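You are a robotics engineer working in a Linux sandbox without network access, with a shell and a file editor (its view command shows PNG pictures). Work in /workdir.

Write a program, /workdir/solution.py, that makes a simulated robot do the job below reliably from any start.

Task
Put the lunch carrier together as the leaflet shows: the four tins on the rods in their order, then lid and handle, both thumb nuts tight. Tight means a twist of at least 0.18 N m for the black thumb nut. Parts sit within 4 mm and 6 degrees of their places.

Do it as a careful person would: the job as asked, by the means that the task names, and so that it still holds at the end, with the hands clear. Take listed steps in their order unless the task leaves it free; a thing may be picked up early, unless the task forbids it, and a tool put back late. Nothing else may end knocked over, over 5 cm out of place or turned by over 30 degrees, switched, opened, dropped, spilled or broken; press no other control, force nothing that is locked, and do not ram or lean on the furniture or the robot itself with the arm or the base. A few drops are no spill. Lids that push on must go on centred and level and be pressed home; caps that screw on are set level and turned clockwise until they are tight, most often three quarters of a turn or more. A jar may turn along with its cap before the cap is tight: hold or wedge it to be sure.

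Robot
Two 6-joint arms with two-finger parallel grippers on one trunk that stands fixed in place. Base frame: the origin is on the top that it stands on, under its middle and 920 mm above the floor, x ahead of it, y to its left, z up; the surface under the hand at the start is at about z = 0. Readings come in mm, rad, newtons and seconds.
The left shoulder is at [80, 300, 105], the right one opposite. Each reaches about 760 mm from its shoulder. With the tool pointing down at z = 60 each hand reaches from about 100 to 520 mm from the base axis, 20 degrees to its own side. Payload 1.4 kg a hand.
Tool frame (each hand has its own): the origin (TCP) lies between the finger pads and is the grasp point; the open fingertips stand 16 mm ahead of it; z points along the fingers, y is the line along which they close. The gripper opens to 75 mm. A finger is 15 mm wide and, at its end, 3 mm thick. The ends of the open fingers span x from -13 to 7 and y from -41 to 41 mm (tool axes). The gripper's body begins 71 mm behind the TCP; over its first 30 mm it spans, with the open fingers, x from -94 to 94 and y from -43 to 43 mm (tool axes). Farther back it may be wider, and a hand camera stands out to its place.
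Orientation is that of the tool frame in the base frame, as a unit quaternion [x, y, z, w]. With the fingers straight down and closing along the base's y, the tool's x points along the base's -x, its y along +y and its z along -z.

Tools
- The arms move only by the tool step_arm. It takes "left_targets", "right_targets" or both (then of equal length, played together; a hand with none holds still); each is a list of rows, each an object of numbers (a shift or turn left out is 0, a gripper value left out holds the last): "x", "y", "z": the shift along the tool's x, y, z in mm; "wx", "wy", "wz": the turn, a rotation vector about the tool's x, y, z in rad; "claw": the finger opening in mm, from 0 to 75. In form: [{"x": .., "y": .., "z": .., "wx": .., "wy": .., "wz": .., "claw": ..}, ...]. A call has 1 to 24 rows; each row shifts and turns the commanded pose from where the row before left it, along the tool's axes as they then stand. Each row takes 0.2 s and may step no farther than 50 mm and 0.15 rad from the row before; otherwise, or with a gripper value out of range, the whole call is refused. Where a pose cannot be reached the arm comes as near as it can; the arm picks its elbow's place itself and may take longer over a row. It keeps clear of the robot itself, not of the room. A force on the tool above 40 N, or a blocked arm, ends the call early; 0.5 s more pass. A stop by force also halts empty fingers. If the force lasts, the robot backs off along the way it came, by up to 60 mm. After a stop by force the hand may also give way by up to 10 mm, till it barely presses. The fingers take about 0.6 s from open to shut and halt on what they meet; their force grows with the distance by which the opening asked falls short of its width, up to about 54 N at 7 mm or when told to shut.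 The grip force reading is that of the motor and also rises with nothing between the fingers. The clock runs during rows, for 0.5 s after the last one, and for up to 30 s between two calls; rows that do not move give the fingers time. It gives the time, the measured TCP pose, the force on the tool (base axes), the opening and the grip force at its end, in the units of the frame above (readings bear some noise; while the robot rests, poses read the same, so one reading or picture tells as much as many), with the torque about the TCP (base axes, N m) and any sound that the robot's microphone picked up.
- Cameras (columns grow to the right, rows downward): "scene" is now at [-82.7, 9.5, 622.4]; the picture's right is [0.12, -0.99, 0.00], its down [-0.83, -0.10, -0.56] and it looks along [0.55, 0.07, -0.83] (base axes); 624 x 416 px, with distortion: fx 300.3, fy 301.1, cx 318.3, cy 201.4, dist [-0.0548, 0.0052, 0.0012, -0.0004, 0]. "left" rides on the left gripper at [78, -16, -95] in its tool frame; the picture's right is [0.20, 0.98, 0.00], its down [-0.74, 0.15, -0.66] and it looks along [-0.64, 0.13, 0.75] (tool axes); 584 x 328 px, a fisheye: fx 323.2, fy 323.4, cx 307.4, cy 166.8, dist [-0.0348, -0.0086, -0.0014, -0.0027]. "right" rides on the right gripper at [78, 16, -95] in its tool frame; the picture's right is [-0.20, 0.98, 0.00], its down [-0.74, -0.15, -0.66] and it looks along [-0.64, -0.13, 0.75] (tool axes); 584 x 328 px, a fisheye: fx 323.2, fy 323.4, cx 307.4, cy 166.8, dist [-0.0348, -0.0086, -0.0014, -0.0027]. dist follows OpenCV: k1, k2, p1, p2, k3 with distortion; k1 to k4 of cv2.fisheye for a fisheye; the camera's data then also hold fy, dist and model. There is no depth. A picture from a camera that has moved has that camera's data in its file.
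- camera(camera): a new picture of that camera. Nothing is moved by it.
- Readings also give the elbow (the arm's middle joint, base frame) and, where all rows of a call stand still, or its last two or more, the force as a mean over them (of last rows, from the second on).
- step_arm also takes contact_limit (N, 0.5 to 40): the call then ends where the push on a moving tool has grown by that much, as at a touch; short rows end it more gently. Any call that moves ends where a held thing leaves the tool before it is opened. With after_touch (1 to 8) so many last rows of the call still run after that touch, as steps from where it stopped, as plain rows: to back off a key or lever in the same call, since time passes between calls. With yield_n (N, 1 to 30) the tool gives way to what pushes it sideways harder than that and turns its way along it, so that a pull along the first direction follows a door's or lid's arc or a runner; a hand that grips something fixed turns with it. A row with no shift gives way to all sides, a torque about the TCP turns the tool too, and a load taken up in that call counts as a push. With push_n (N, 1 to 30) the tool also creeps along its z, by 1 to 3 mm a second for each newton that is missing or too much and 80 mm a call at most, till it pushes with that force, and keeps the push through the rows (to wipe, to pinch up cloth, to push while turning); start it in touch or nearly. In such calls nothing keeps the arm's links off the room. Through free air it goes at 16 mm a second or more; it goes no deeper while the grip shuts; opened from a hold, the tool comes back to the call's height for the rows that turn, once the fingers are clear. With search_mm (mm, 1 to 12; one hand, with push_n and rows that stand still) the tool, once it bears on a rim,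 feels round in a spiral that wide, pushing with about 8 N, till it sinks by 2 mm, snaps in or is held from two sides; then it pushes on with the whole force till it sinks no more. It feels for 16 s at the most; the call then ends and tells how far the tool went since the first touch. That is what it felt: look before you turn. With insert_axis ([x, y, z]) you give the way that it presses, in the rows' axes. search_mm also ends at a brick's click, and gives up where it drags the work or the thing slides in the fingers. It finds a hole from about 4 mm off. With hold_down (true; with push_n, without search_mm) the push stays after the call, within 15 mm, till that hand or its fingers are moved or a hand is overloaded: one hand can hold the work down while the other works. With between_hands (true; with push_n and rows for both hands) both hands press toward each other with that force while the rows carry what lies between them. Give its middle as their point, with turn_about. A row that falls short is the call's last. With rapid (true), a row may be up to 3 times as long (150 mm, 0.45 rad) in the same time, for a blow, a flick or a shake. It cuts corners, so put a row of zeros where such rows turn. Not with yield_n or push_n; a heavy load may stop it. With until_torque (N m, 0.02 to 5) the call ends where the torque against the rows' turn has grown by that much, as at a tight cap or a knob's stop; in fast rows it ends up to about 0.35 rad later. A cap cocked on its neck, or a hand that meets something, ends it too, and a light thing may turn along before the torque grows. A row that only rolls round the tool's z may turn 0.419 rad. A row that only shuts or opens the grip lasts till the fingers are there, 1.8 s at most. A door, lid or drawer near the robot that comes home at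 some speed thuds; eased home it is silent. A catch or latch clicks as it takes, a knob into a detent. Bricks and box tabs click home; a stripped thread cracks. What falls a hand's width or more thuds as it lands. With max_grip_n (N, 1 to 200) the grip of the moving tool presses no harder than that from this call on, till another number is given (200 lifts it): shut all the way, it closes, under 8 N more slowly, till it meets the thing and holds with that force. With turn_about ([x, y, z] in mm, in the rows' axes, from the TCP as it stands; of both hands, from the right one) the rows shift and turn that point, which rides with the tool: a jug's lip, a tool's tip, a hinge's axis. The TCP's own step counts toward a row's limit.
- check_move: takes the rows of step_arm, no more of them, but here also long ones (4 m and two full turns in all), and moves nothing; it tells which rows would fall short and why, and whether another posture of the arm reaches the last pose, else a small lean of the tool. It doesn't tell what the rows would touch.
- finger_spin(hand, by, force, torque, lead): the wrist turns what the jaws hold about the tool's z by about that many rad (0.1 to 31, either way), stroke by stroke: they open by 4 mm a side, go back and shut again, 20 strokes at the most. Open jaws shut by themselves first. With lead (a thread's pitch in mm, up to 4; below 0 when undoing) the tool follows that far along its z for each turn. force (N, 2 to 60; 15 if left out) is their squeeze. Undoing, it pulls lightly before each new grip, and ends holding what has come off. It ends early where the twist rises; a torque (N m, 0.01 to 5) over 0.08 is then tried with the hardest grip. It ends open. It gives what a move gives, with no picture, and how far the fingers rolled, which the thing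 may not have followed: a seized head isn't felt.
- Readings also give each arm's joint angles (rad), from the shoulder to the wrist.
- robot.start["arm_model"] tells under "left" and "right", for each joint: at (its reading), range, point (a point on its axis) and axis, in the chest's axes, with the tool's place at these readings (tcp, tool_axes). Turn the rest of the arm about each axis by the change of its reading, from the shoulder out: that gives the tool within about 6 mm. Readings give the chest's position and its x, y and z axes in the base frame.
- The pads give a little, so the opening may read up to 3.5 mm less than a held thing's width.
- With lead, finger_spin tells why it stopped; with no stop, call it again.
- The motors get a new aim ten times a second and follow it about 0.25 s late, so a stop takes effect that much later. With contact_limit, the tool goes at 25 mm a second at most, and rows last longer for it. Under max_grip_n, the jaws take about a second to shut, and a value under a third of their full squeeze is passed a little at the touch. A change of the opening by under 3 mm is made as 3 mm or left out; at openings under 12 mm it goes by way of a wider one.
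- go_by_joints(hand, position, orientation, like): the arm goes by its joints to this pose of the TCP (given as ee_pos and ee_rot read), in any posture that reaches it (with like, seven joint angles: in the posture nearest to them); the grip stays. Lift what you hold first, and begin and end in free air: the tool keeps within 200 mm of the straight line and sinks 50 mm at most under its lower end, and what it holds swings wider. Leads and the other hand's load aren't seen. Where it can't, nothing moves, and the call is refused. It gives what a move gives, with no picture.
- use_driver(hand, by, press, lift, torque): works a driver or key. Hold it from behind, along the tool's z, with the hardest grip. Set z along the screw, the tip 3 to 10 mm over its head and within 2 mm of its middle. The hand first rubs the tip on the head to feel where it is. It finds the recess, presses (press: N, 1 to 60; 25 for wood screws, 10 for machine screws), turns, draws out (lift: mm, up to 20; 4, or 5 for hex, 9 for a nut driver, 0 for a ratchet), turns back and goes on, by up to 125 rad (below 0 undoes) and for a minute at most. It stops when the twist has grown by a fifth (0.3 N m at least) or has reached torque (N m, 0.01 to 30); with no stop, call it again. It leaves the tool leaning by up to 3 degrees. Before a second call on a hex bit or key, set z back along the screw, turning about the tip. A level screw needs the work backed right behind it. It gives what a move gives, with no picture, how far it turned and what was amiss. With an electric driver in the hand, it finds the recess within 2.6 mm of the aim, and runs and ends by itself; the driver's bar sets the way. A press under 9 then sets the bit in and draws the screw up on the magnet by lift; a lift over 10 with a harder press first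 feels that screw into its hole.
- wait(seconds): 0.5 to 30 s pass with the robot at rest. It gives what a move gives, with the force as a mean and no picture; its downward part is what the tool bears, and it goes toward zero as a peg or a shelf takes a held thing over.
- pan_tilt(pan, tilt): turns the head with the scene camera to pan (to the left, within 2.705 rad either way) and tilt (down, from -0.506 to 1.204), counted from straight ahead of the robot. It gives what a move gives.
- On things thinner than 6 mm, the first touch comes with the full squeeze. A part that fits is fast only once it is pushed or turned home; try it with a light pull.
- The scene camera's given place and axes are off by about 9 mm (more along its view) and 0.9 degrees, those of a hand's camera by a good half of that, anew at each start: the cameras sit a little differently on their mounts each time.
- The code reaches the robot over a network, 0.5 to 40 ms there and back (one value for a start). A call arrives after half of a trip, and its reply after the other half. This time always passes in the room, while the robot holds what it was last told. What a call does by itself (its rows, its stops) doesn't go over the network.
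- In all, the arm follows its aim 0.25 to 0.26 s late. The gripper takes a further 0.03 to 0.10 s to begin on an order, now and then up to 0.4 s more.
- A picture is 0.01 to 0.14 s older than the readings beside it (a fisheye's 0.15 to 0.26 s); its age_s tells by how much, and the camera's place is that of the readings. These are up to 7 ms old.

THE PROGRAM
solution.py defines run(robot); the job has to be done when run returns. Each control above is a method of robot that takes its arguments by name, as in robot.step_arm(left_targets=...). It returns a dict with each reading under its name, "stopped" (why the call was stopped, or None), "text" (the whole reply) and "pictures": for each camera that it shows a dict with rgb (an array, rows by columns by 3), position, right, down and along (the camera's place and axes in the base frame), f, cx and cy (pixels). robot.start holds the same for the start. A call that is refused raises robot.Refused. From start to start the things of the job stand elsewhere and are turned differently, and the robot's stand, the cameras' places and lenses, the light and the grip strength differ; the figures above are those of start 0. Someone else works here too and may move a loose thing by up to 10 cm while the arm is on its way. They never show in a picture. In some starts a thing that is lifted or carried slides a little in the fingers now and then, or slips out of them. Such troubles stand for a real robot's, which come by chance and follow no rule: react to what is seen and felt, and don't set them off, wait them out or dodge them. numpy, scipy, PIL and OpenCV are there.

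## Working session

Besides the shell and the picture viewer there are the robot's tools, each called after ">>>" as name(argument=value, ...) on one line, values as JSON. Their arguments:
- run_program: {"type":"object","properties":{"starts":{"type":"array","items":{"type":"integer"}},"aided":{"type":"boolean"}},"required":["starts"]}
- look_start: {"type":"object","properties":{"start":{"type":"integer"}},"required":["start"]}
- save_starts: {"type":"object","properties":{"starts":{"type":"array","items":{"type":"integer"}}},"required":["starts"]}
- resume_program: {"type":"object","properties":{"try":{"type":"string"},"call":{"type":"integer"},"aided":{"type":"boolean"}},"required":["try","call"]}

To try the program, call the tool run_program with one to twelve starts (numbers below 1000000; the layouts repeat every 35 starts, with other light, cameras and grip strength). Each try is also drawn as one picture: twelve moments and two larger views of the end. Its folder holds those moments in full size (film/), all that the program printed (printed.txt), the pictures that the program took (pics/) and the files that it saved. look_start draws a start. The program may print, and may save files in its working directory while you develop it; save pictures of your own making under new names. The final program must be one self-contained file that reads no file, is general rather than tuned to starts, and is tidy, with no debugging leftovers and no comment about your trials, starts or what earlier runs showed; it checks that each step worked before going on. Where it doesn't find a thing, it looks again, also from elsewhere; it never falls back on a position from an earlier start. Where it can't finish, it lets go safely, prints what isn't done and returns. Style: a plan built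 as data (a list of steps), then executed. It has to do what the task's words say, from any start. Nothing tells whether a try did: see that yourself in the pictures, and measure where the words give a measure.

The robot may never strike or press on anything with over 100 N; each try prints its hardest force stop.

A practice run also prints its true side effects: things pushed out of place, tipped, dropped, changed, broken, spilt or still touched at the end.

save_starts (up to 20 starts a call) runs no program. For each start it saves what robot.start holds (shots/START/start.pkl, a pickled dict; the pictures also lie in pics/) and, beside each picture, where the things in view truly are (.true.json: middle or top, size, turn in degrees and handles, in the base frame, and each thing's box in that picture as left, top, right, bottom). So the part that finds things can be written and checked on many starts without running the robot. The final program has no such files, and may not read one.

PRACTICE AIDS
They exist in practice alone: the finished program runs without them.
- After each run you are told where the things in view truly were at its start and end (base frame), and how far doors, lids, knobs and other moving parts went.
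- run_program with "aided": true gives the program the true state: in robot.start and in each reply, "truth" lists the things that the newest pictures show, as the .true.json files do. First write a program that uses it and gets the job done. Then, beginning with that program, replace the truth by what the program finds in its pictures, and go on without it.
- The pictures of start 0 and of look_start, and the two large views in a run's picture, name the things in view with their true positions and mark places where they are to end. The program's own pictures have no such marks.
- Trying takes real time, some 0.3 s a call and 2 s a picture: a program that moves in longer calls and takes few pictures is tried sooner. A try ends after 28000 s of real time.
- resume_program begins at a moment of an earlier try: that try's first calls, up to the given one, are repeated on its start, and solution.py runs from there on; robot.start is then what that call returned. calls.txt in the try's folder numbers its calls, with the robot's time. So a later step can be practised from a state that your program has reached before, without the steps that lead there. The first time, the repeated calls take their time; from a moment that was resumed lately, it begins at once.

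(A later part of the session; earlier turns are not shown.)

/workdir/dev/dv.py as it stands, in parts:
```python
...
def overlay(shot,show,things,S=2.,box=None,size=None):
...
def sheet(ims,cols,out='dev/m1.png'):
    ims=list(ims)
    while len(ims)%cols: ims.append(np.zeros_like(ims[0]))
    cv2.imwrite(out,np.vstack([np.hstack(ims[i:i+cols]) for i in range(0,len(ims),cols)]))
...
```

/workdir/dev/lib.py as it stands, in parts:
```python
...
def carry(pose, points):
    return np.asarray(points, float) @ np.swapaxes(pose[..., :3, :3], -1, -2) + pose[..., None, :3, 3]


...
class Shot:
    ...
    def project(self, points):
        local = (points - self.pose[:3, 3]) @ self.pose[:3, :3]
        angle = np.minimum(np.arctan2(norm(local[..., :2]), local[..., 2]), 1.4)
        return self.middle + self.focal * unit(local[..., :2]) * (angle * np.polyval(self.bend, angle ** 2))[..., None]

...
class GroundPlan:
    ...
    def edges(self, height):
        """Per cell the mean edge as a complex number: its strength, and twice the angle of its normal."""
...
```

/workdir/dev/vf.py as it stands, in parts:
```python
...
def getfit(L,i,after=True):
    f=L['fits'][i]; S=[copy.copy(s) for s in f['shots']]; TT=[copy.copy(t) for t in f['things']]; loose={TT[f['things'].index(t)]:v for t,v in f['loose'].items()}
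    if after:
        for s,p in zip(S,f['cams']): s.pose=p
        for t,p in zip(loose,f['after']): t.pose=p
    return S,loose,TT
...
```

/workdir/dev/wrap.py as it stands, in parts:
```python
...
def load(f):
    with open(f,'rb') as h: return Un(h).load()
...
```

```bash
cd /workdir && cat src/80_cell.py src/82_look.py src/85_grips.py src/88_skills.py
```

```text
# ---------------------------------------------------------------- moving and looking

STICKING = np.array([.25, .25, .25, .65, .65, .65]) * DEG    # how far a moving joint trails its aim
QUICK, LADEN, GENTLE = 32., 16., 5.                           # mm a row
NARROW = 20.


class Hand(Arm):
    """An arm with its latest readings, what it was last told, and what it holds."""

    def __init__(self, name, reply):
        super().__init__(name)
        self.hear(reply)
        self.aim = self.wanted = self.now
        self.heading, self.lead = np.zeros(6), np.zeros(6)
        self.claw, self.held, self.grip, self.last_shot = min(self.opening, 75.), None, None, None

    def hear(self, reply):
        self.now, self.opening = self.reading(reply), reply[self.name + "_opening"]

    def where(self):
        return self.tool(self.true(self.now))

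    def meant(self):
        return self.tool(self.true(self.wanted))

    def told(self, read):
        """The pose of the tool as the robot reckons it."""
        return self.base @ inverse(self.shoulder()) @ self.tool(read)

    def rows_along(self, reads, pace):
        """Rows for step_arm along these read angles, with a soft start and end, allowing for friction and load."""
        reads = np.vstack([self.wanted, reads])
        tools = self.tool(reads)
        turns = Rotation.from_matrix(tools[1:, :3, :3] @ tools[:-1, :3, :3].transpose(0, 2, 1)).magnitude()
        way = np.r_[0, np.cumsum(np.maximum(norm(np.diff(tools[:, :3, 3], axis=0)), 340 * turns) + 1e-9)]
        speeds = np.ones(math.ceil(way[-1] / pace + 0.9))
        speeds[[0, -1]] = 0.5
        rows = []
        for mark in way[-1] * np.cumsum(speeds) / speeds.sum():
            wanted = np.array([np.interp(mark, way, joint) for joint in reads.T])
            self.heading = np.where(np.abs(wanted - self.wanted) > 0.04 * DEG, np.sign(wanted - self.wanted), self.heading)
            aim = np.clip(wanted + self.lead + STICKING * self.heading, JOINT_LOW, JOINT_HIGH)
            step = step_between(np.eye(4), inverse(self.told(self.aim)) @ self.told(aim))
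            rows.append(dict(zip(("wx", "wy", "wz", "x", "y", "z"), step.tolist())))
            self.aim, self.wanted = aim, wanted
        return rows


class Cell:
    """The robot, and what is known of the things before it."""

    def __init__(self, robot):
        self.robot, self.chance = robot, np.random.default_rng(0)
        self.hands = [Hand(name, robot.start) for name in ("left", "right")]
        self.things, self.stack = [UNSEEN], []

    def other(self, hand):
        return self.hands[hand is self.hands[0]]

    def call(self, hand, rows, **options):
        reply = self.robot.step_arm(**{hand.name + "_targets": rows}, **options)
        for each in self.hands:
            each.hear(reply)
            if each.held:
                each.held.pose = each.where() @ inverse(each.grip)
        return reply

    def drive(self, hand, angles, pace, still=0, **options):
        """Follow these true angles; returns why the robot stopped early, if it did."""
        rows = hand.rows_along(hand.read(angles), pace) + [{"x": 0.}] * still
        rows[0]["claw"] = float(hand.claw)
        for at in range(0, len(rows), 24):
            reply = self.call(hand, rows[at:at + 24], **options)
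            stopped = reply["stopped"] or ("out of reach" if "out of reach" in reply["text"] else None)
            if stopped:
                hand.aim, hand.wanted, hand.heading = hand.now, hand.now - hand.lead, np.zeros(6)
                return stopped
        return None

    def slide(self, hand, goal, pace, **options):
        """Move the tool straight to a pose."""
        start = hand.meant()
        step = step_between(start, goal)
        count = 2 + int(norm(step * [25, 25, 25, .1, .1, .1]))
        angles = hand.solve(np.array([nudged(start, share * step) for share in np.linspace(0, 1, count)]))
        if hand.room(angles[1:]).min() < min(0, hand.room(angles[0])) - 0.3 * DEG:
            raise Trouble("the %s arm can't reach there" % hand.name)
        return self.drive(hand, angles, pace, **options)

    def settle(self, hand, goal, within=0.8):
        """Come to rest at a pose: what friction and load leave missing is added to the aim."""
        for _ in range(5):
            stopped = self.slide(hand, goal, GENTLE, still=1)
            if stopped or norm(step_between(hand.where(), goal) * [60, 60, 60, 1, 1, 1]) < within:
                return stopped
            miss = hand.wanted - hand.now
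            hand.lead = np.clip(hand.lead + miss, -2.5 * DEG, 2.5 * DEG)
            hand.heading = np.where(np.abs(miss) > 0.1 * DEG, np.sign(miss), hand.heading)
        return None

    def set_claw(self, hand, opening):
        hand.claw = opening
        self.call(hand, [{"claw": float(opening)}, {"x": 0.}])

    def room(self, hand, opening=None, without=(), alone=False):
        load = np.zeros((0, 3))
        if hand.held:
            load = carry(inverse(hand.grip), np.vstack([solid.points for solid in hand.held.shape.solids]))
        other = self.other(hand)
        return Room(hand, hand.claw if opening is None else opening,
                    [thing for thing in self.things if thing is not hand.held and thing not in without], load,
                    None if alone else balls_of(other, other.true(other.now), other.opening))

    def travel(self, hand, goal, still=0):
        """Bring the arm to these true angles by a clear way."""
        room = self.room(hand, max(hand.claw, hand.opening))
        way = room.route(hand.true(hand.wanted), goal, self.chance)
        stopped = self.drive(hand, way, LADEN if hand.held else QUICK, still)
        if stopped:
            raise Trouble("the %s arm stopped on its way: %s" % (hand.name, stopped))

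    def snap(self, hand):
        picture = self.robot.camera(camera=hand.name)["pictures"][hand.name]
        hand.last_shot = Shot(hand, {each: (each.now, each.opening) for each in self.hands}, picture)
        return hand.last_shot


# ---------------------------------------------------------------- looking around

# The right arm's joints, in degrees, for pictures of its half of the table from well above all that stands there.
SURVEY = np.array([
    [-21, -18, 95, 79, 42, 47], [-8, -6, 87, 55, -16, 108], [2, 3, 81, 68, 34, 107], [19, 5, 89, 22, 32, 106],
    [26, -18, 110, 25, 38, 106], [37, 7, 64, 79, 16, 41], [55, -11, 83, 77, 16, 49], [57, -9, 95, 79, -51, -108],
    [-29, -2, 84, 74, -25, -105], [-31, 7, 67, 73, 16, 49], [-31, 4, 80, 68, 41, 108], [-56, 15, 65, 68, 28, 103],
    [-60, -1, 86, 79, 48, 100], [-57, -10, 86, 71, 25, 43]]) * DEG
PARKED = np.array([-50, -25, 88, 72, 0, 0]) * DEG
PARTS = [("blue tin", TIN), ("white tin", TIN), ("red tin", TIN), ("green tin", TIN), ("lid", LID), ("frame", FRAME),
         ("handle", HANDLE), ("first nut", NUT), ("second nut", NUT)]


def mirrored(hand, angles):
    return hand.true(angles * [hand.side, 1, 1, 1, hand.side, hand.side])


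def park(cell, hand):
    if norm(hand.true(hand.wanted) - mirrored(hand, PARKED)) > 0.1:
        cell.travel(hand, mirrored(hand, PARKED))


def rise(cell):
    """Take both hands straight up out of whatever stands around them, leaning only as the wrists need."""
    for hand in cell.hands:
        x, y, z = hand.where()[:3, 3]
        outward = math.atan2(y - hand.base[1, 3], x - hand.base[0, 3])
        heights = np.linspace(z, 310, 20)[1:]
        tools = shift(x, y, heights) @ leaning(outward, np.interp(heights, [140, 180, 220, 310], [2, 9, 22, 42]) * DEG)
        stopped = cell.drive(hand, hand.solve(tools), LADEN)
        if stopped:
            raise Trouble("the %s hand could not rise: %s" % (hand.name, stopped))
        hand.claw = NARROW


def survey_shots(cell, scatter):
    """Pictures of the whole table; scatter (rad) makes the views differ from earlier ones."""
    shots = []
    for hand in cell.hands:
        if hand.held:
            continue
        hand.claw = NARROW
        for angles in SURVEY:
            tries = np.array([mirrored(hand, angles + cell.chance.normal(0, scatter + 0.005 * k, 6)) for k in range(30)])
            fine = np.isfinite(cell.room(hand).cost(hand.tool(tries)[:, None], least=18))
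            if fine.any():
                cell.travel(hand, tries[fine.argmax()], still=3)
                shots.append(cell.snap(hand))
        park(cell, hand)
    return shots


def survey(cell):
    """Calibrate the arms, and find the parts and the trays."""
    rise(cell)
    for attempt in range(3):
        shots = survey_shots(cell, 0.05 * attempt)
        calibration = Calibration(cell.hands, shots)
        rims = tin_rims(shots)
        calibration.anchor({rim: standing_spread(8) for rim in rims}, rims)
        plan, known, missing = GroundPlan(shots, WORK_AREA), [], []
        for name, shape in PARTS + [("tray", TRAY)] * 2:
            thing = Thing(name, shape, np.eye(4))
            found = identify(plan, thing, [0 if shape in (FRAME, TRAY) else TRAY_FLOOR], known)
            (known if found else missing).append(thing)
        if not missing:
            calibration.anchor({thing: standing_spread(2) for thing in known}, known)
            for thing in known:
                thing.pose = levelled(thing.pose)
            cell.things, cell.stack = known, [thing for thing in known if thing.shape is FRAME]
            return
    raise Trouble("not found: " + ", ".join(thing.name for thing in missing))


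def viewpoint(cell, hand, targets, focus, earlier, distances=(150, 260)):
    """True angles from which the hand's camera sees much of the targets' ends, from another side than earlier."""
    count, draw = 6000, cell.chance.uniform
    outward = math.atan2(*(focus - hand.base[:3, 3])[1::-1])
    tools = leaning(outward + draw(-1.3, 1.3, count), draw(0.1, 1.3, count)) @ turn(Z, draw(-2, 2, count))
    cameras = tools @ hand.camera_on_tool()
    rays = (cameras[:, :3, :3] @ unit(np.c_[draw(-0.5, 0.5, count), draw(-0.3, 0.1, count), np.ones(count)])[..., None])[..., 0]
    tools[:, :3, 3] = focus - draw(*distances, (count, 1)) * rays - cameras[:, :3, 3]
    tools = tools[(hand.room(hand.solve(tools)) > 4 * DEG) & (rays[:, 2] < 0.1)][:900]
    tools = tools[np.isfinite(cell.room(hand).cost(tools[:, None], least=22))][:70]
    if not len(tools):
        raise Trouble("the %s hand finds no place to look from" % hand.name)
    shot, worth = copy.copy(hand.last_shot), []
    shot.postures = {each: (each.now, each.opening) for each in cell.hands}
    things = [thing for thing in cell.things if thing.shape is not TRAY and norm(thing.pose[:2, 3] - focus[:2]) < 200]
    for tool in tools:
        shot.pose, seen = tool @ hand.camera_on_tool(), 0.
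        for thing in targets:
            index, points = seen_edges(shot, thing, things)[:2]
            weight = (index >= len(thing.shape.body)) * np.exp(-(norm(points - focus) / 130) ** 4)
            weight *= 200 / norm(points - shot.pose[:3, 3])
            seen += sum(math.sqrt(weight[side * thing.shape.edges[index, 0] > 0].sum()) for side in (1, -1))
        way = unit(focus - shot.pose[:3, 3])
        alike = [dot(way, unit(focus - before.pose[:3, 3])) for before in earlier]
        worth.append(seen * np.prod([1 - 0.9 * max(cos, 0) ** 4 for cos in alike]))
    return hand.solve(tools[np.argmax(worth)])


def views_of(cell, hand, targets, focus, count):
    """Pictures of the targets from several sides, and the angles they were taken at."""
    shots, stations, hand.claw = [], [], NARROW
    for _ in range(count):
        stations.append(viewpoint(cell, hand, targets, focus, shots))
        cell.travel(hand, stations[-1], still=3)
        shots.append(cell.snap(hand))
    return shots, stations


# ---------------------------------------------------------------- choosing grips and places

@dataclass
class Grips:
    """Poses of the tool in a thing's own axes, the opening to come with, and what it reads when the thing is held."""
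    poses: np.ndarray
    opening: float
    width: tuple


def rim_grips():
    lug, side, ahead, tilt = combinations([0, math.pi], [1, -1], np.arange(35, 146, 10) * DEG, np.array([33, 40, 47]) * DEG)
    return turn(Z, lug - side * ahead) @ shift(59.2, 0, 39.5 + 16 * np.cos(tilt) + 6 * np.sin(tilt)) @ leaning(side * math.pi / 2, tilt)


def knob_grips(height):
    azimuth, tilt = combinations(np.arange(0, 360, 15) * DEG, np.array([28, 34, 40]) * DEG)
    return shift(z=height) @ leaning(azimuth, tilt) @ shift(z=-9)


def bar_grips():
    end, around, along = combinations([0, math.pi], np.arange(-40, 41, 10) * DEG, np.arange(0, 41, 10) * DEG)
    return turn(Z, end) @ shift(z=53.3) @ turn(X, around) @ leaning(0, along) @ shift(z=-4)


GRIPS = {TIN: Grips(rim_grips(), 22, (1.2, 8)), LID: Grips(knob_grips(26.5), 40, (15, 24)),
         HANDLE: Grips(bar_grips(), 40, (14, 23)), NUT: Grips(knob_grips(13.5), 44, (21, 30))}
STAND_OFF, LIFT, HOVER = 55., 45., 25.


def grip_steps(tools, lift=LIFT):
    """The tool at a grip, on its way there along the fingers, and above it."""
    return np.stack([tools @ shift(z=-back) for back in (0, STAND_OFF / 2, STAND_OFF)]
                    + [shift(z=up) @ tools for up in np.linspace(0, lift, 2 + int(lift // 35))[1:]], -3)


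def grip_cost(cell, hand, thing, poses, grips, lift=LIFT):
    """[pose, grip]: how awkward it is for the hand to take or leave the thing there."""
    room = cell.room(hand, GRIPS[thing.shape].opening, [thing], alone=True)
    room.load = room.load[:0]
    tools = poses[:, None] @ grips
    return room.cost(grip_steps(tools, lift)) + (np.arccos(-tools[..., 2, 2]) / DEG - 30) ** 2 / 4


# ---------------------------------------------------------------- taking and leaving things

def look_at_grip(cell, hand, thing, shots):
    """One more picture of a standing thing; its pose is then as this hand's newest picture has it."""
    shots.append(cell.snap(hand))
    before = shots[-1].pose
    best_fit(shots, {thing: np.r_[[0.3 * DEG] * 2, 0.06, 5, 5, 1.5]}, cell.things)
    thing.pose = before @ inverse(shots[-1].pose) @ thing.pose
    return thing.support[0] > 0.4


def holds(hand, thing):
    low, high = GRIPS[thing.shape].width
    return low < hand.opening < high


def pick(cell, hand, thing, grip):
    hand.claw = GRIPS[thing.shape].opening
    cell.travel(hand, hand.solve(thing.pose @ grip @ shift(z=-STAND_OFF)), still=3)
    shots = []
    for back in (STAND_OFF / 2, 0):
        if not look_at_grip(cell, hand, thing, shots):
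            raise Trouble("the %s is not where it was" % thing.name)
        stopped = cell.slide(hand, thing.pose @ grip @ shift(z=-back), GENTLE, still=2, contact_limit=14)
        if stopped:
            raise Trouble("the hand met something on its way to the %s" % thing.name)
    cell.settle(hand, thing.pose @ grip, 1.5)
    cell.set_claw(hand, 0)
    if not holds(hand, thing):
        raise Trouble("the fingers missed the %s" % thing.name)
    hand.held, hand.grip = thing, inverse(thing.pose) @ hand.where()
    cell.slide(hand, shift(z=LIFT) @ hand.meant(), 8, still=1)
    if not holds(hand, thing):
        raise Trouble("the %s slipped out" % thing.name)
    cell.settle(hand, hand.meant(), 2.5)
```

```bash
cd /workdir && cat dev/wrap.py; echo ------; cat solution.py; echo ------; cat dev/vf.py; echo -----; cat dev/world.py; echo -----; cat dev/pr.sh; cat dev/build.py; ls runs; head -c 1500 runs/011_start5/calls.txt
```

```text
import sys, os, pickle, time, traceback, copy, json
sys.path.insert(0,'/workdir/dev')
import lib
from lib import *
np.set_printoptions(precision=2,suppress=True,linewidth=200)
def ps(T): return '(%.1f %.1f %.1f yaw %.2f tilt %.2f)'%(*T[:3,3],yaw_of(T)/DEG,tilt_of(T)/DEG)
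SHAPES={n:getattr(lib,n) for n in ('TIN','FRAME','LID','HANDLE','NUT','TRAY','UNSEEN')}
class Pk(pickle.Pickler):
    def persistent_id(s,o):
        for n,v in SHAPES.items():
            if o is v: return n
        if isinstance(o,Rec): return 'ROBOT'
class Un(pickle.Unpickler):
    def persistent_load(s,n): return SHAPES.get(n)
def dump(o,f):
    with open(f,'wb') as h: Pk(h).dump(o)
def load(f):
    with open(f,'rb') as h: return Un(h).load()
def extra(r): return [l for l in r['text'].split('\n') if not l.startswith(('left_','right_','chest','head','time','left joints','right joints'))]
class Rec:
    def __init__(s,robot,n=0): s.r=robot; s.start=robot.start; s.Refused=robot.Refused; s.n=n; s.log=[]; s.cell=None; s.truth={}; s.last=robot.start; s.fits=[]; s.t0=time.time()
    def __getattr__(s,name):
        if name.startswith('__'): raise AttributeError(name)
        def f(**kw):
            r=getattr(s.r,name)(**kw); s.n+=1
            for t in r.get('truth') or []: s.truth[t['name']]=t
            if 'left_ee_pos' in r:
                s.last=r
                if extra(r): print('   [%d]'%s.n,extra(r))
            st={h.name:(h.aim.copy(),h.wanted.copy(),h.heading.copy(),h.lead.copy(),h.held and h.held.name) for h in s.cell.hands} if s.cell else None
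            s.log.append((s.n,name,{k:(len(v) if k.endswith('targets') else v) for k,v in kw.items()},{k:v for k,v in r.items() if k not in('pictures','text')},st)); return r
        return f
    def ck(s,tag=''):
        for h in s.cell.hands:
            if h.last_shot: h.last_shot.kept_gradients=None
        dump(s.cell,f'ck_{s.n}.pkl'); print('== checkpoint',s.n,tag,'t=%.0f real=%.0f'%(s.last['time_s'],time.time()-s.t0))
def begin(robot,resume=None):
    R=Rec(robot)
    if resume: R.n=resume[1]; cell=load('/workdir/runs/%s/ck_%d.pkl'%resume); cell.robot=R
    else: cell=Cell(R)
    R.cell=cell; fit0=lib.best_fit
    def fit(shots,loose,things,*a,**kw):
        b=copy.copy(things); S=[copy.copy(x) for x in shots]; TT=[copy.copy(t) for t in things]; P=[t.pose for t in loose]
        for x in S: x.kept_gradients=None
        fit0(shots,loose,things,*a,**kw)
        R.fits.append(dict(n=R.n,shots=S,things=TT,loose={TT[things.index(t)]:v for t,v in loose.items()},args=a,kw=kw,after=[t.pose for t in loose],cams=[x.pose for x in shots],support=[t.support for t in loose]))
        for t,p in zip(loose,P): d=step_between(p,t.pose); print('   fit#%d [%d] %s %s moved'%(len(R.fits)-1,R.n,t.name,ps(t.pose)),d[:3]/DEG,d[3:],'sup %.2f %.2f'%t.support)
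    lib.best_fit=fit
    return R,cell
def finish(R): dump(dict(log=R.log,fits=R.fits),'log.pkl'); print(' '*2100)
def named(cell,n): return [t for t in cell.things if t.name==n][0]
def state(R,h,tag=''): print('  ',tag,'[%d]'%R.n,'miss',step_between(h.meant(),h.where())*[1/DEG,1/DEG,1/DEG,1,1,1],'F',R.last[h.name+'_force'],'T',R.last[h.name+'_torque'],'open',h.opening,'lead',h.lead/DEG)
def main(robot,body,resume=None):
    R,cell=begin(robot,resume)
    try: body(R,cell)
    except Exception: traceback.print_exc(file=sys.stdout)
    finish(R)
------
import sys; sys.path.insert(0,'/workdir/dev')
from wrap import *
def body(R,cell):
    h,o=cell.hands; t=named(cell,'blue tin'); F=cell.stack[0]; G=GRIPS[TIN].poses
    seats=shift(z=6.8)@turn(Z,np.array([0,math.pi]))
    c=grip_cost(cell,h,t,t.pose[None],G)+grip_cost(cell,h,t,F.pose@seats,G,ROD_TOP+HOVER-18.8); k,g=np.unravel_index(c.argmin(),c.shape); print('cost',c.min(),k,g)
    pick(cell,h,t,G[g]); state(R,h,'picked'); R.ck('picked')
    goal=lambda z:F.pose@shift(z=z-6.8)@seats[k]@h.grip
    cell.travel(h,h.solve(goal(210+HOVER)),still=2); state(R,h,'hover'); cell.settle(h,h.meant(),1.5); state(R,h,'settled')
    S,st=views_of(cell,o,[t,F],F.pose[:3,3]+[0,0,235],4); S.append(cell.snap(h))
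    lib.best_fit(S,{t:np.r_[[3*DEG]*3,4,4,4],F:standing_spread(3,1)},cell.things); h.grip=inverse(t.pose)@h.where(); cell.extra=(k,st); R.ck('measured')
def run(robot): main(robot,body,('010_start5',64))
------
# view fits: vf.py run idx[,idx...] [size]
import sys; sys.path.insert(0,'/workdir/dev')
from wrap import *
from dv import overlay,sheet
def getfit(L,i,after=True):
    f=L['fits'][i]; S=[copy.copy(s) for s in f['shots']]; TT=[copy.copy(t) for t in f['things']]; loose={TT[f['things'].index(t)]:v for t,v in f['loose'].items()}
    if after:
        for s,p in zip(S,f['cams']): s.pose=p
        for t,p in zip(loose,f['after']): t.pose=p
    return S,loose,TT
if __name__=='__main__':
    ims=[]
    for a in sys.argv[1:]:
        run,idx=a.split(':'); L=load(f'runs/{run}/log.pkl')
        for i in idx.split(','):
            S,loose,TT=getfit(L,int(i)); ims+=[overlay(s,loose,TT,1.6) for s in S]
    sheet(ims,2)
-----
from dv import *
import lay
SH={'tin':TIN,'frame':FRAME,'lid':LID,'handle':HANDLE,'tray':TRAY}
class Dummy:
    def __init__(s): s.start=pickle.load(open('shots/0/start.pkl','rb'))
D=Dummy()
def world(s):
    cell=Cell(D); cell.things=[]; N={}
    for k,t in lay.things(s).items():
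        kind=k.split()[-1]; sh=NUT if 'nut' in kind else SH.get(kind)
        if sh: n=k.split()[0] if kind in('tin','tray') else kind; N[n]=Thing(n,sh,tpose(t)); cell.things.append(N[n])
    for h in cell.hands: h.now=h.wanted=h.aim=h.read(mirrored(h,PARKED))
    return cell,N
-----
for r in ${@:-$(ls -d /workdir/runs/* | tail -1)}; do echo "## $r"; cut -c1-230 $r/printed.txt | grep -v '^ *$'; done
import glob,sys
parts=sorted(glob.glob('/workdir/src/[0-9]*.py'))
s=''.join(open(p).read() for p in parts)
open('/workdir/dev/lib.py','w').write(s)
if len(sys.argv)>1:
    open('/workdir/solution.py','w').write(s+''.join('\n\n'+open(f).read() for f in sys.argv[1:] if f!='final'))
002_start1
004_start0
005_start3
005_start42
005_start5
006_start23
007_start3
008_start3
009_start0
009_start22
009_start29
009_start3
009_start5
009_start7
010_start3
010_start5
011_start5
1 4.0 s step_arm
2 7.9 s step_arm
3 12.3 s step_arm
4 12.3 s camera
5 16.5 s step_arm
6 16.5 s camera
7 20.1 s step_arm
8 20.1 s camera
9 23.1 s step_arm
10 23.1 s camera
11 25.5 s step_arm
12 25.5 s camera
13 29.4 s step_arm
14 29.5 s camera
15 31.8 s step_arm
16 31.8 s camera
17 37.2 s step_arm
18 40.8 s step_arm
19 40.8 s camera
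20 45.4 s step_arm
21 45.4 s camera
22 50.9 s step_arm
23 53.6 s step_arm
24 53.6 s camera
25 57.6 s step_arm
26 57.6 s camera
27 60.6 s step_arm
28 60.6 s camera
29 63.0 s step_arm
30 63.0 s camera
31 67.1 s step_arm
32 67.2 s camera
33 70.1 s step_arm
34 74.5 s step_arm
35 74.5 s camera
36 78.7 s step_arm
37 78.7 s camera
38 82.3 s step_arm
39 82.3 s camera
40 85.3 s step_arm
41 85.3 s camera
42 87.7 s step_arm
43 87.7 s camera
44 91.6 s step_arm
45 91.6 s camera
46 94.0 s step_arm
47 94.0 s camera
48 99.5 s step_arm
49 103.0 s step_arm
50 103.0 s camera
51 107.6 s step_arm
52 107.7 s camera
53 113.2 s step_arm
54 116.0 s step_arm
55 116.0 s camera
56 120.0 s step_arm
57 120.0 s camera
58 122.9 s step_arm
59 122.9 s camera
60 125.3 s step_arm
61 125.3 s camera
62 129.5 s step_arm
63 129.5 s camera
64 132.5 s step_arm
65 135.9 s step_arm
66 135.9 s camera
67 138.5 s step_arm
68 138.5 s camera
69 141.1 s step_arm
70 142.0 s step_arm
71 142.9 s step_arm
72 143.9 s step_arm
73 144.8 s step_arm
74 145.7 s step_arm
75 146.9 s step_arm
76 149.0 s step_arm
77 149.9 s step_arm
78 150.9 s step_arm
79 151.8 s step_arm
80 152.7 s step_arm
81 153.7 s step_arm
```

```bash
cd /workdir && cat dev/dv.py; bash dev/pr.sh runs/011_start5; tail -3 runs/011_start5/calls.txt; python3 dev/vf.py 011_start5:2
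```

```text
from lib import *
import lib, pickle, time, sys, json, glob
np.set_printoptions(precision=2,suppress=True,linewidth=200)
def mkshot(arms,l):
    a=arms[l['cam']]; hands=[]
    for b in arms.values(): hands+=hand_solids(b.tool(b.true(b.reading(l['last']))),l['last'][b.name+'_opening'])
    s=Shot(a,a.reading(l['last']),hands,l['pictures'][a.name]); s.log=l; return s
def getarms(run):
    arms={'left':Arm('left'),'right':Arm('right')}
    for a,f in zip(arms.values(),pickle.load(open(f'dev/flaws_{run}.pkl','rb'))): a.flaws=f
    return arms
def tpose(t): return standing(*t['centre'][:2],t['foot_top_z'][0],t['yaw']*DEG)
def overlay(shot,show,things,S=2.,box=None,size=None):
    im=shot.rgb[:,:,::-1]
    if box is None: M=np.array([[S,0,(S-1)/2],[0,S,(S-1)/2]]); size=(int(584*S),int(328*S))
    else: S=size/(2*box[2]); M=np.array([[S,0,-S*(box[0]-box[2])],[0,S,-S*(box[1]-box[2])]]); size=(size,size)
    im=cv2.warpAffine(np.ascontiguousarray(im),M,size,flags=cv2.INTER_CUBIC)
    for t in show:
        i,P,uv,n=seen_edges(shot,t,things)
        for u in uv@M[:,:2].T+M[:,2]: cv2.circle(im,tuple(np.round(u*16).astype(int)),16,(0,255,255),-1,cv2.LINE_AA,4)
    return im
def zoom(shot,t,things,size=400,show=None):
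    uv=shot.project(carry(t.pose,t.shape.edges[:,:3])); uv=np.clip(uv,0,[584,328]); c=(uv.min(0)+uv.max(0))/2
    return overlay(shot,show or [t],things,box=(*c,max(10,np.ptp(uv,axis=0).max()/2+6)),size=size)
def sheet(ims,cols,out='dev/m1.png'):
    ims=list(ims)
    while len(ims)%cols: ims.append(np.zeros_like(ims[0]))
    cv2.imwrite(out,np.vstack([np.hstack(ims[i:i+cols]) for i in range(0,len(ims),cols)]))
def ps(T): return '(%.1f %.1f %.1f yaw %.2f tilt %.2f)'%(*T[:3,3],yaw_of(T)/DEG,tilt_of(T)/DEG)
def load9(run):
    log,S,T=pickle.load(open(f'runs/{run}/log.pkl','rb'))
    hands={n:Hand(n,log[0][3]) for n in ('left','right')}; shots=[]; cams=[i for i,l in enumerate(log) if l[1]=='camera']
    for i,(n,read,rgb,f,m,b) in zip(cams,S):
        s=Shot(hands[n],read,[],dict(rgb=rgb,f=f[0],fy=f[1],cx=m[0],cy=m[1],dist=b[:4][::-1])); s.reply=log[i-1][3]; shots.append(s)
    return list(hands.values()),shots,log
def rehand(hands,shots):
    for s in shots: s.hands=[p for h in hands for p in hand_solids(h.tool(h.true(h.reading(s.reply))),s.reply[h.name+'_opening'])]
def truths(log):
    T={}
    for l in log:
        for t in l[3].get('truth') or []:
            if t['name'].split()[-1] in ('tin','frame','lid','handle','nut','tray'): T[t['name'],(round(t['centre'][0]),) if 'nut' in t['name'] else 0]=t
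    return list(T.values())
## runs/011_start5
cost 261.95956917239636 1 48
   fit#0 [66] blue tin (517.1 471.9 4.9 yaw 95.16 tilt 0.25) moved [ 0.19 -0.15 -0.21] [ 0.13 -0.52  1.08] sup 0.60 0.55
   fit#1 [68] blue tin (516.6 472.9 5.2 yaw 95.23 tilt 0.28) moved [-0.    0.02  0.07] [-0.58  0.92 -0.17] sup 0.62 0.56
   picked [81] miss [-0.11 -0.04 -0.71  1.04 -2.41 -1.35] F [1.9, 0.9, -5.4] T [0.06, 0.36, 0.06] open 4.6 lead [-0.06 -0.41 -0.44 -1.51  0.39 -1.06]
== checkpoint 81 picked t=154 real=20
   hover [83] miss [ 0.86 -0.33  0.95 -0.4   1.8   1.86] F [-5.7, 4.1, -12.5] T [0.18, -0.11, -0.12] open 4.6 lead [-0.06 -0.41 -0.44 -1.51  0.39 -1.06]
   settled [88] miss [ 0.03 -0.12 -0.1   0.45 -2.36  0.01] F [-5.1, 3.5, -11.9] T [0.28, 0.04, -0.09] open 4.6 lead [ 0.05 -0.76  0.61 -2.12 -0.86 -0.8 ]
   fit#2 [101] blue tin (371.9 81.4 235.3 yaw -2.52 tilt 0.86) moved [ 0.62 -0.19  4.79] [ 4.97 -0.74  0.04] sup 0.60 0.33
   fit#2 [101] frame (364.9 84.8 0.1 yaw 172.98 tilt 0.00) moved [ 0.   -0.    0.25] [-0.46  0.25 -0.05] sup 0.84 0.75
== checkpoint 101 measured t=202 real=87
99 202.1 s step_arm
100 202.1 s camera
101 202.1 s camera
```

View /workdir/dev/m1.png

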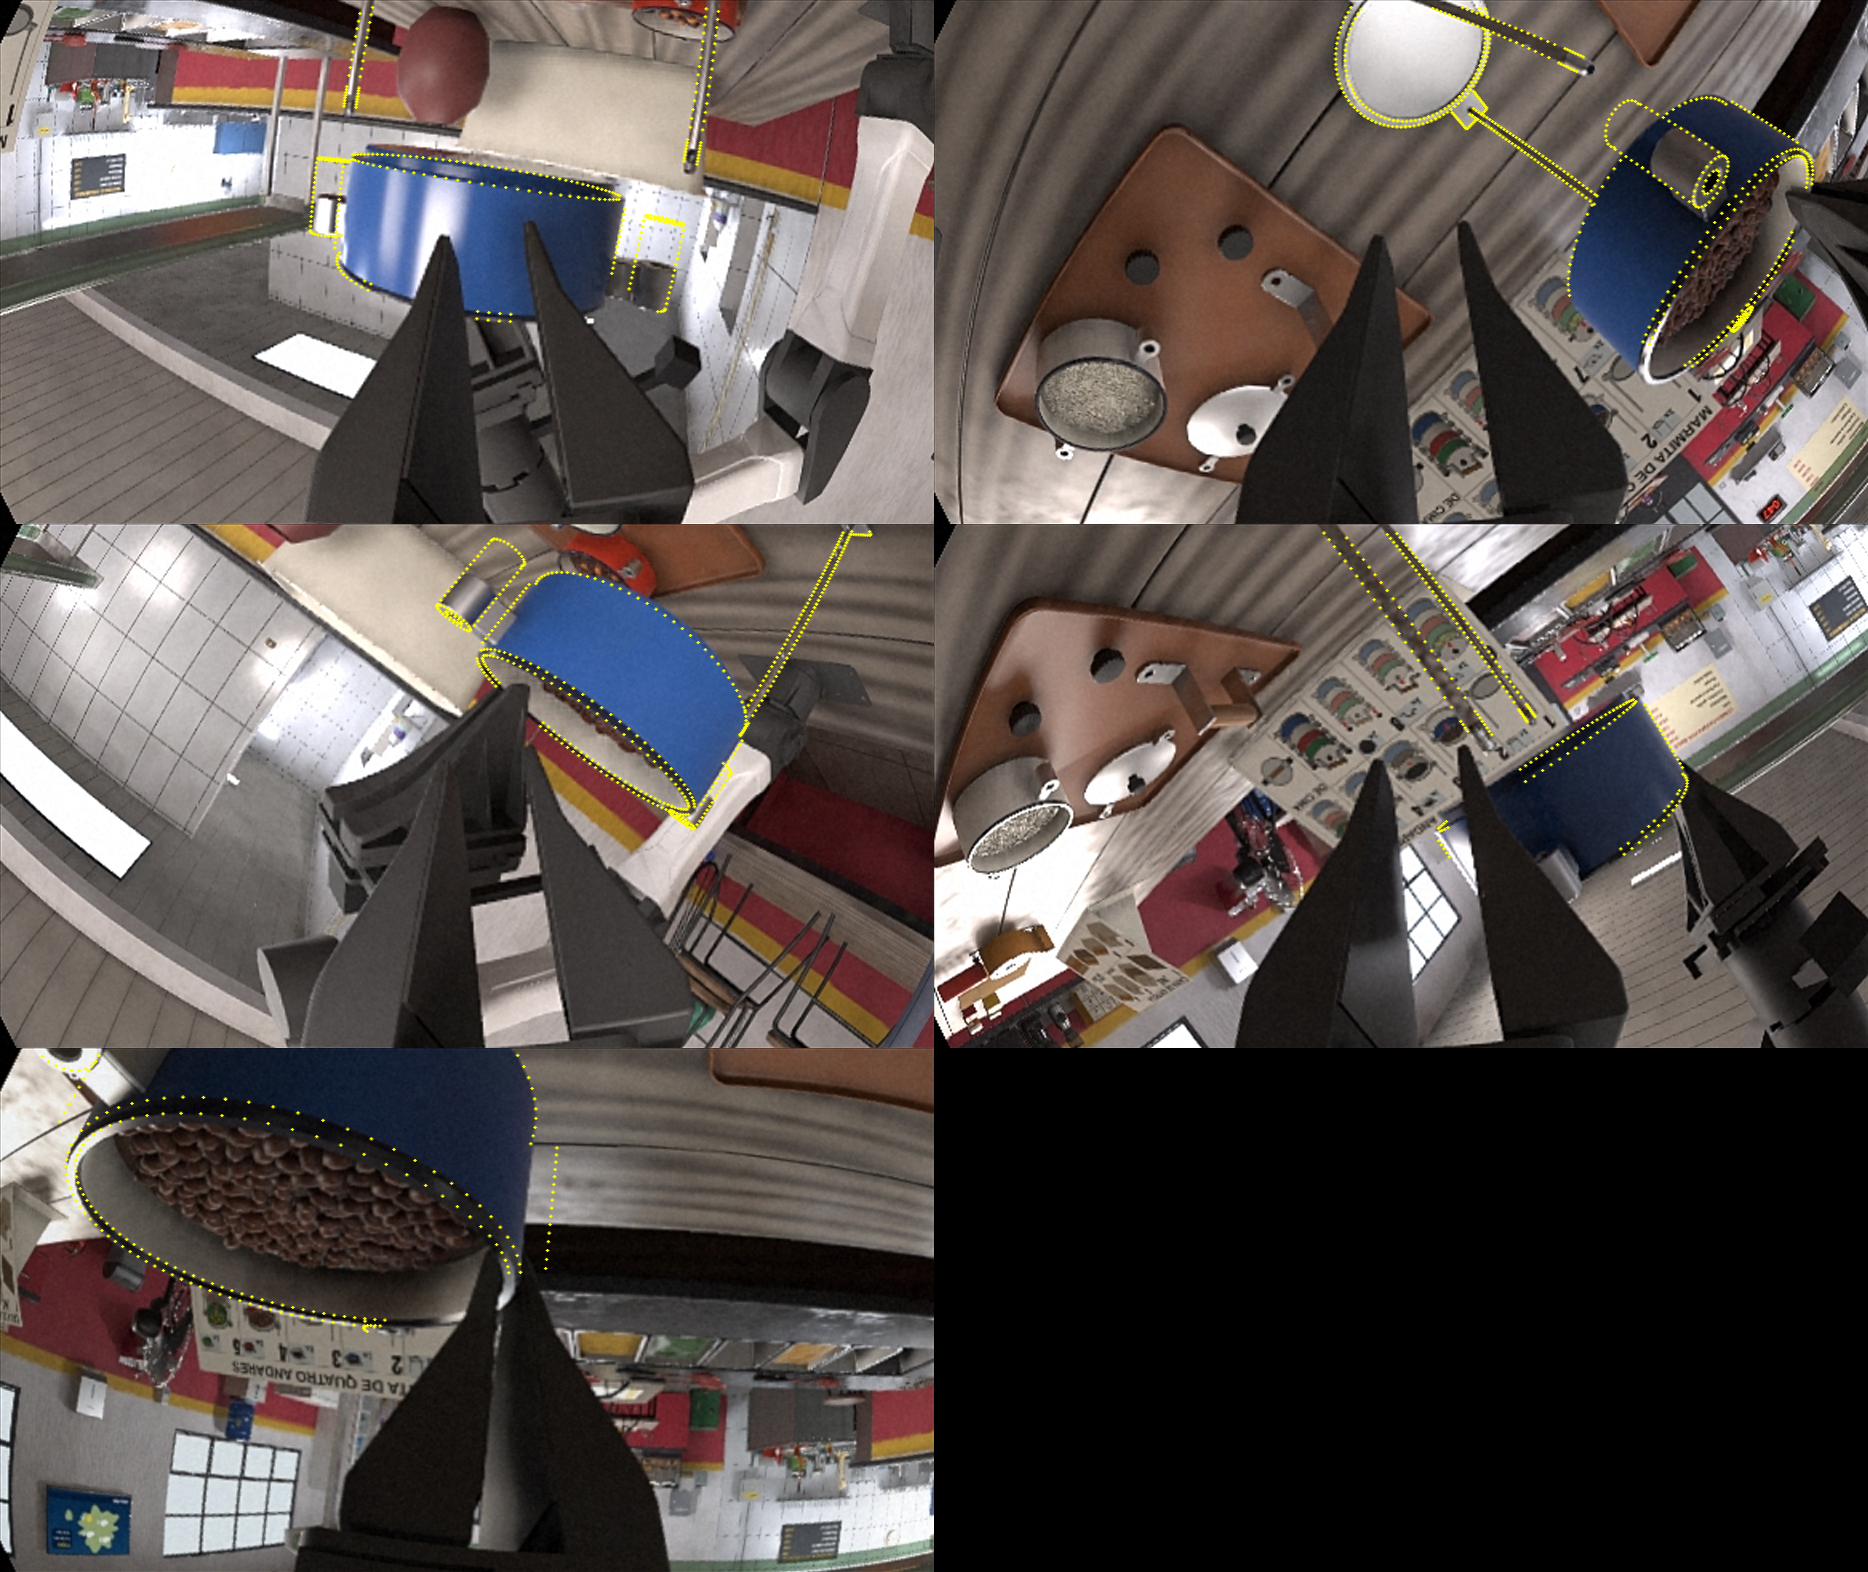

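```bash
cd /workdir && cat dev/dims.py; cat dev/models.py | head -80; cat > dev/t20.py <<'E'
from vf import *
from dv import zoom
L=load('runs/011_start5/log.pkl'); S,loose,TT=getfit(L,2); t=list(loose)[0]
ims=[]
for s in S[:4]:
    uv=s.project(carry(t.pose,t.shape.edges[:,:3])); uv=np.clip(uv,0,[584,328]); c=(uv.min(0)+uv.max(0))/2
    ims.append(overlay(s,[],TT,box=(*c,max(10,np.ptp(uv,axis=0).max()/2+6)),size=800))
sheet(ims,2)
E
python3 dev/t20.py
```

```text
from dv import *
import models, inspect
DIM={k:{n:p.default for n,p in inspect.signature(getattr(models,k)).parameters.items()} for k in ('tin','frame','lid','handle','nut','tray')}
def surf(edges,pose,eye):
    points, tangents = carry(pose, edges[:, :3]), edges[:, 3:6] @ pose[:3, :3].T
    return points+edges[:,6:]*unit(np.cross(tangents,unit(points-eye)))
def fitdims(shots,loose,things,trust=None,reaches=(4,3,2,2),sig=1.5,fixed=('X','tb','ti','t','k1','top','nut.h','frame.R'),start=None):
    names=[(k,n) for k in sorted({models.kind(t.name) for t in loose}) for n in DIM[k] if n not in fixed and k+'.'+n not in fixed]
    movers=list(loose)+shots; start=start or [m.pose for m in movers]; N=6*len(movers); d0=np.array([DIM[k][n] for k,n in names])
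    prior=np.diag(np.concatenate(list(loose.values())+[CAMERA_SPREAD]*len(shots)+[[sig]*len(names)])**-2.)
    if trust is not None: prior[6*len(loose):N,6*len(loose):N]=trust
    for reach in reaches:
        S={k:getattr(models,k)(**DIM[k]) for k in DIM}; V={}
        for k,n in names:
            for e in (1e-3,-1e-3):
                s=getattr(models,k)(**{**DIM[k],n:DIM[k][n]+e})
                if s.edges.shape==S[k].edges.shape and np.abs(s.edges-S[k].edges).max()<.1: V[k,n]=(s.edges,e)
        for t in things: t.shape=S[models.kind(t.name)]
        A,O,W=[],[],[]
        for s,shot in enumerate(shots,len(loose)):
            for t,th in enumerate(loose):
                i,P,uv,nr=seen_edges(shot,th,things)
                if not len(i): continue
                bs=dot(shot.project(P+.1*np.eye(3)[:,None])-uv,nr).T/.1; a=np.zeros((len(i),N+len(names)),np.float32)
                for k,sg in ((t,1),(s,-1)): a[:,6*k:6*k+6]=sg*np.c_[np.cross(P-movers[k].pose[:3,3],bs),bs]
                P0=surf(th.shape.edges[i],th.pose,shot.pose[:3,3])
                for j,key in enumerate(names):
                    if key[0]==models.kind(th.name) and key in V: a[:,N+j]=dot(surf(V[key][0][i],th.pose,shot.pose[:3,3])-P0,bs)/V[key][1]
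                o,w=edge_candidates(shot,uv,nr,reach); A.append(scipy.sparse.csr_matrix(a)); O.append(o); W.append(w)
        A=scipy.sparse.vstack(A).tocsr().astype(float); O,W=np.concatenate(O),np.concatenate(W)
        moved=np.concatenate([step_between(a,m.pose) for a,m in zip(start,movers)]+[np.array([DIM[k][n] for k,n in names])-d0]); step=np.zeros(len(prior))
        for blur in np.geomspace(reach/2.5,max(.5,reach/10),15):
            l=W*np.exp(-.5*((O-(A@step)[:,None])/blur)**2); l/=l.sum(1,keepdims=True)+.15; tr=.3/(blur**2+.3)
            H=tr*(A.T@A.multiply(l.sum(1)[:,None])).toarray()+prior; step=np.linalg.solve(H,tr*(A.T@dot(l,O))-prior@moved)
        for m,d in zip(movers,step[:N].reshape(-1,6)): m.pose=nudged(m.pose,d)
        for (k,n),d in zip(names,step[N:]): DIM[k][n]+=d
    sd=np.sqrt(np.diag(np.linalg.inv(H)))[N:]
    for k in sorted({k for k,_ in names}): print('  ',k,' '.join(f'{n}={DIM[k][n]:.2f}'+('?' if e>.3 else '') for (kk,n),e in zip(names,sd) if kk==k))
if __name__=='__main__':
  from t2 import align
  for run in ('005_start3','005_start5','005_start42'):
    L=pickle.load(open(f'runs/{run}/log.pkl','rb')); shots,_,trust=pickle.load(open(f'/tmp/anch_{run}.pkl','rb'))
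    T={}
    for l in L:
        for t in l.get('truth',[]):
            if models.kind(t['name']) in ('tin','frame','lid','handle','nut','tray'): T[t['name'],round(t['centre'][0]/20) if 'nut' in t['name'] else 0]=t
    G=align(np.array([tpose(T[t.name,0])[:2,3] for t in _]),np.array([t.pose[:2,3] for t in _]))
    things=[Thing(t['name'],None,G@tpose(t)) for t in T.values()]; p0=[t.pose for t in things]
    for t in things: t.shape=getattr(models,models.kind(t.name))()
    st=[m.pose for m in things+shots]; fit(shots,{t:np.r_[1e-5,1e-5,.01,2,2,.02] for t in things},things,(8,5,3),trust)
    fitdims(shots,{t:np.r_[1e-5,1e-5,.01,2,2,.02] for t in things},things,trust,start=st)
    P=np.array([t.pose[:3,3] for t in things]); Q=np.array([tpose(t)[:3,3] for t in T.values()]); G=align(P[:,:2],Q[:,:2]); print([t.name[:5] for t in things],(carry(G,P)-Q).T.round(1)[:2])
    if run=='005_start3':
        ims=[]
        for t in things:
            if 'tray' in t.name or t.name[:3] in ('whi','gre'): continue
            sc=[len(seen_edges(s,t,things)[0])/norm(s.pose[:3,3]-t.pose[:3,3]) for s in shots]
            ims+=[zoom(shots[i],t,things,380) for i in np.argsort(sc)[::-1][[0,3]]]
        t=things[0]
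        for i in np.argsort([-len(seen_edges(s,t,things)[0])/norm(s.pose[:3,3]-t.pose[:3,3]) for s in shots])[:40]:
            for g in (80,-80):
                P=carry(t.pose,[[g,0,222]]); uv=shots[i].project(P)[0]; d=norm(P[0]-shots[i].pose[:3,3])
                if 20<uv[0]<560 and 20<uv[1]<200 and d<220 and len(ims)<20:
                    im=overlay(shots[i],[t],things,box=(*uv,20*323/d),size=380); cv2.drawMarker(im,(190,190),(0,0,255),0,10); ims.append(im)
        sheet(ims,5)
from lib import *
ROD_X=80.
def tin(R=60.,Rb=59.8,zb=50.7,tb=1.3,z0=6.,so=8.8,si=4.,s0=12.,s1=49.5,bw=6.,X=80.):
    return Shape(np.vstack([ring(Rb,zb,tube=tb),ring(R,z0),upright(R,z0+3,48)]),
      on_both_sides(ring(so,s1,X),ring(si,s1,X),ring(so,s0,X),ring(si,s0,X),upright(so,s0+1,s1-1,X)),
      [drum(R,z0,zb-1)]+[drum(so,s0,s1,x) for x in (X,-X)],52,s0)
def frame(R=66.,h=6.,tw=13.,tl=93.,rr=2.8,rt=3.,zt=210.,top=220.,X=80.,Ri=59.8,zi=9.4,ti=0.):
    return Shape(np.vstack([ring(R,h),ring(Ri,zi,tube=ti)]),
      on_both_sides(path((67,tw,h),(tl,tw,h),(tl,-tw,h),(67,-tw,h)),upright(rr,8,zt-2,X,4),upright(rt,zt+1,top,X,1.5)),
      [drum(R,0,h),block((-tl,tl),(-tw,tw),(0,h))]+[drum(2.8,h,222,x) for x in (X,-X)],222)
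def lid(R=62.,z=9.5,kr=10.5,k0=21.5,k1=31.,so=8.8,si=4.,s0=4.,s1=15.,bw=6.,bz=14.,X=80.):
    return Shape(np.vstack([ring(R,z),ring(kr,k1),ring(kr,k0),upright(kr,k0+1,k1-1)]),
      on_both_sides(ring(so,s1,X),ring(si,s1,X),ring(so,s0,X),line((63,bw,bz),(72,bw,bz)),line((63,-bw,bz),(72,-bw,bz))),
      [drum(R,z-1,16,top_radius=20),drum(kr,16,k1)]+[drum(so,s0,s1,x) for x in (X,-X)],31,s0)
def handle(gr=9.7,gz=53.,sx=40.,sw=12.,top=63.,fz=6.,so=11.8,si=4.,s1=7.,X=80.):
    return Shape(np.vstack([line((-30,0,gz),(30,0,gz),gr)]),
      on_both_sides(ring(so,s1,X),ring(si,s1,X),path((74,sw,fz),(sx,sw,fz),(sx,sw,top),(sx,-sw,top),(sx,-sw,fz),(74,-sw,fz))),
      [block((-sx,sx),(-gr*.7,gr*.7),(gz-gr*.7,gz+gr*.7))]+[block((g*(sx-1),g*(sx+1)),(-sw,sw),(0,top)) for g in (1,-1)],63,0)
def nut(R=13.5,h=18.,R0=9.,z0=8.5,zb=0.):
    return Shape(np.vstack([ring(R,h),ring(R,z0),ring(R0,zb)]),np.vstack([upright(R,z0+1,h-1,spacing=1.5),upright(R0,1,z0-1,spacing=1.5)]),[drum(R,z0,h),drum(R0,0,z0)],18)
def tray(a=164.,b=178.5,z=14.,t=0.):
    return Shape(on_both_sides(line((a,-b+20,z),(a,b-20,z),t,8),line((-a+20,b,z),(a-20,b,z),t,8)),np.zeros((0,7)),[block((-a,a),(-b,b),(0,4))],14)
def kind(n): return 'tray' if 'tray' in n else n.split()[-1]
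```

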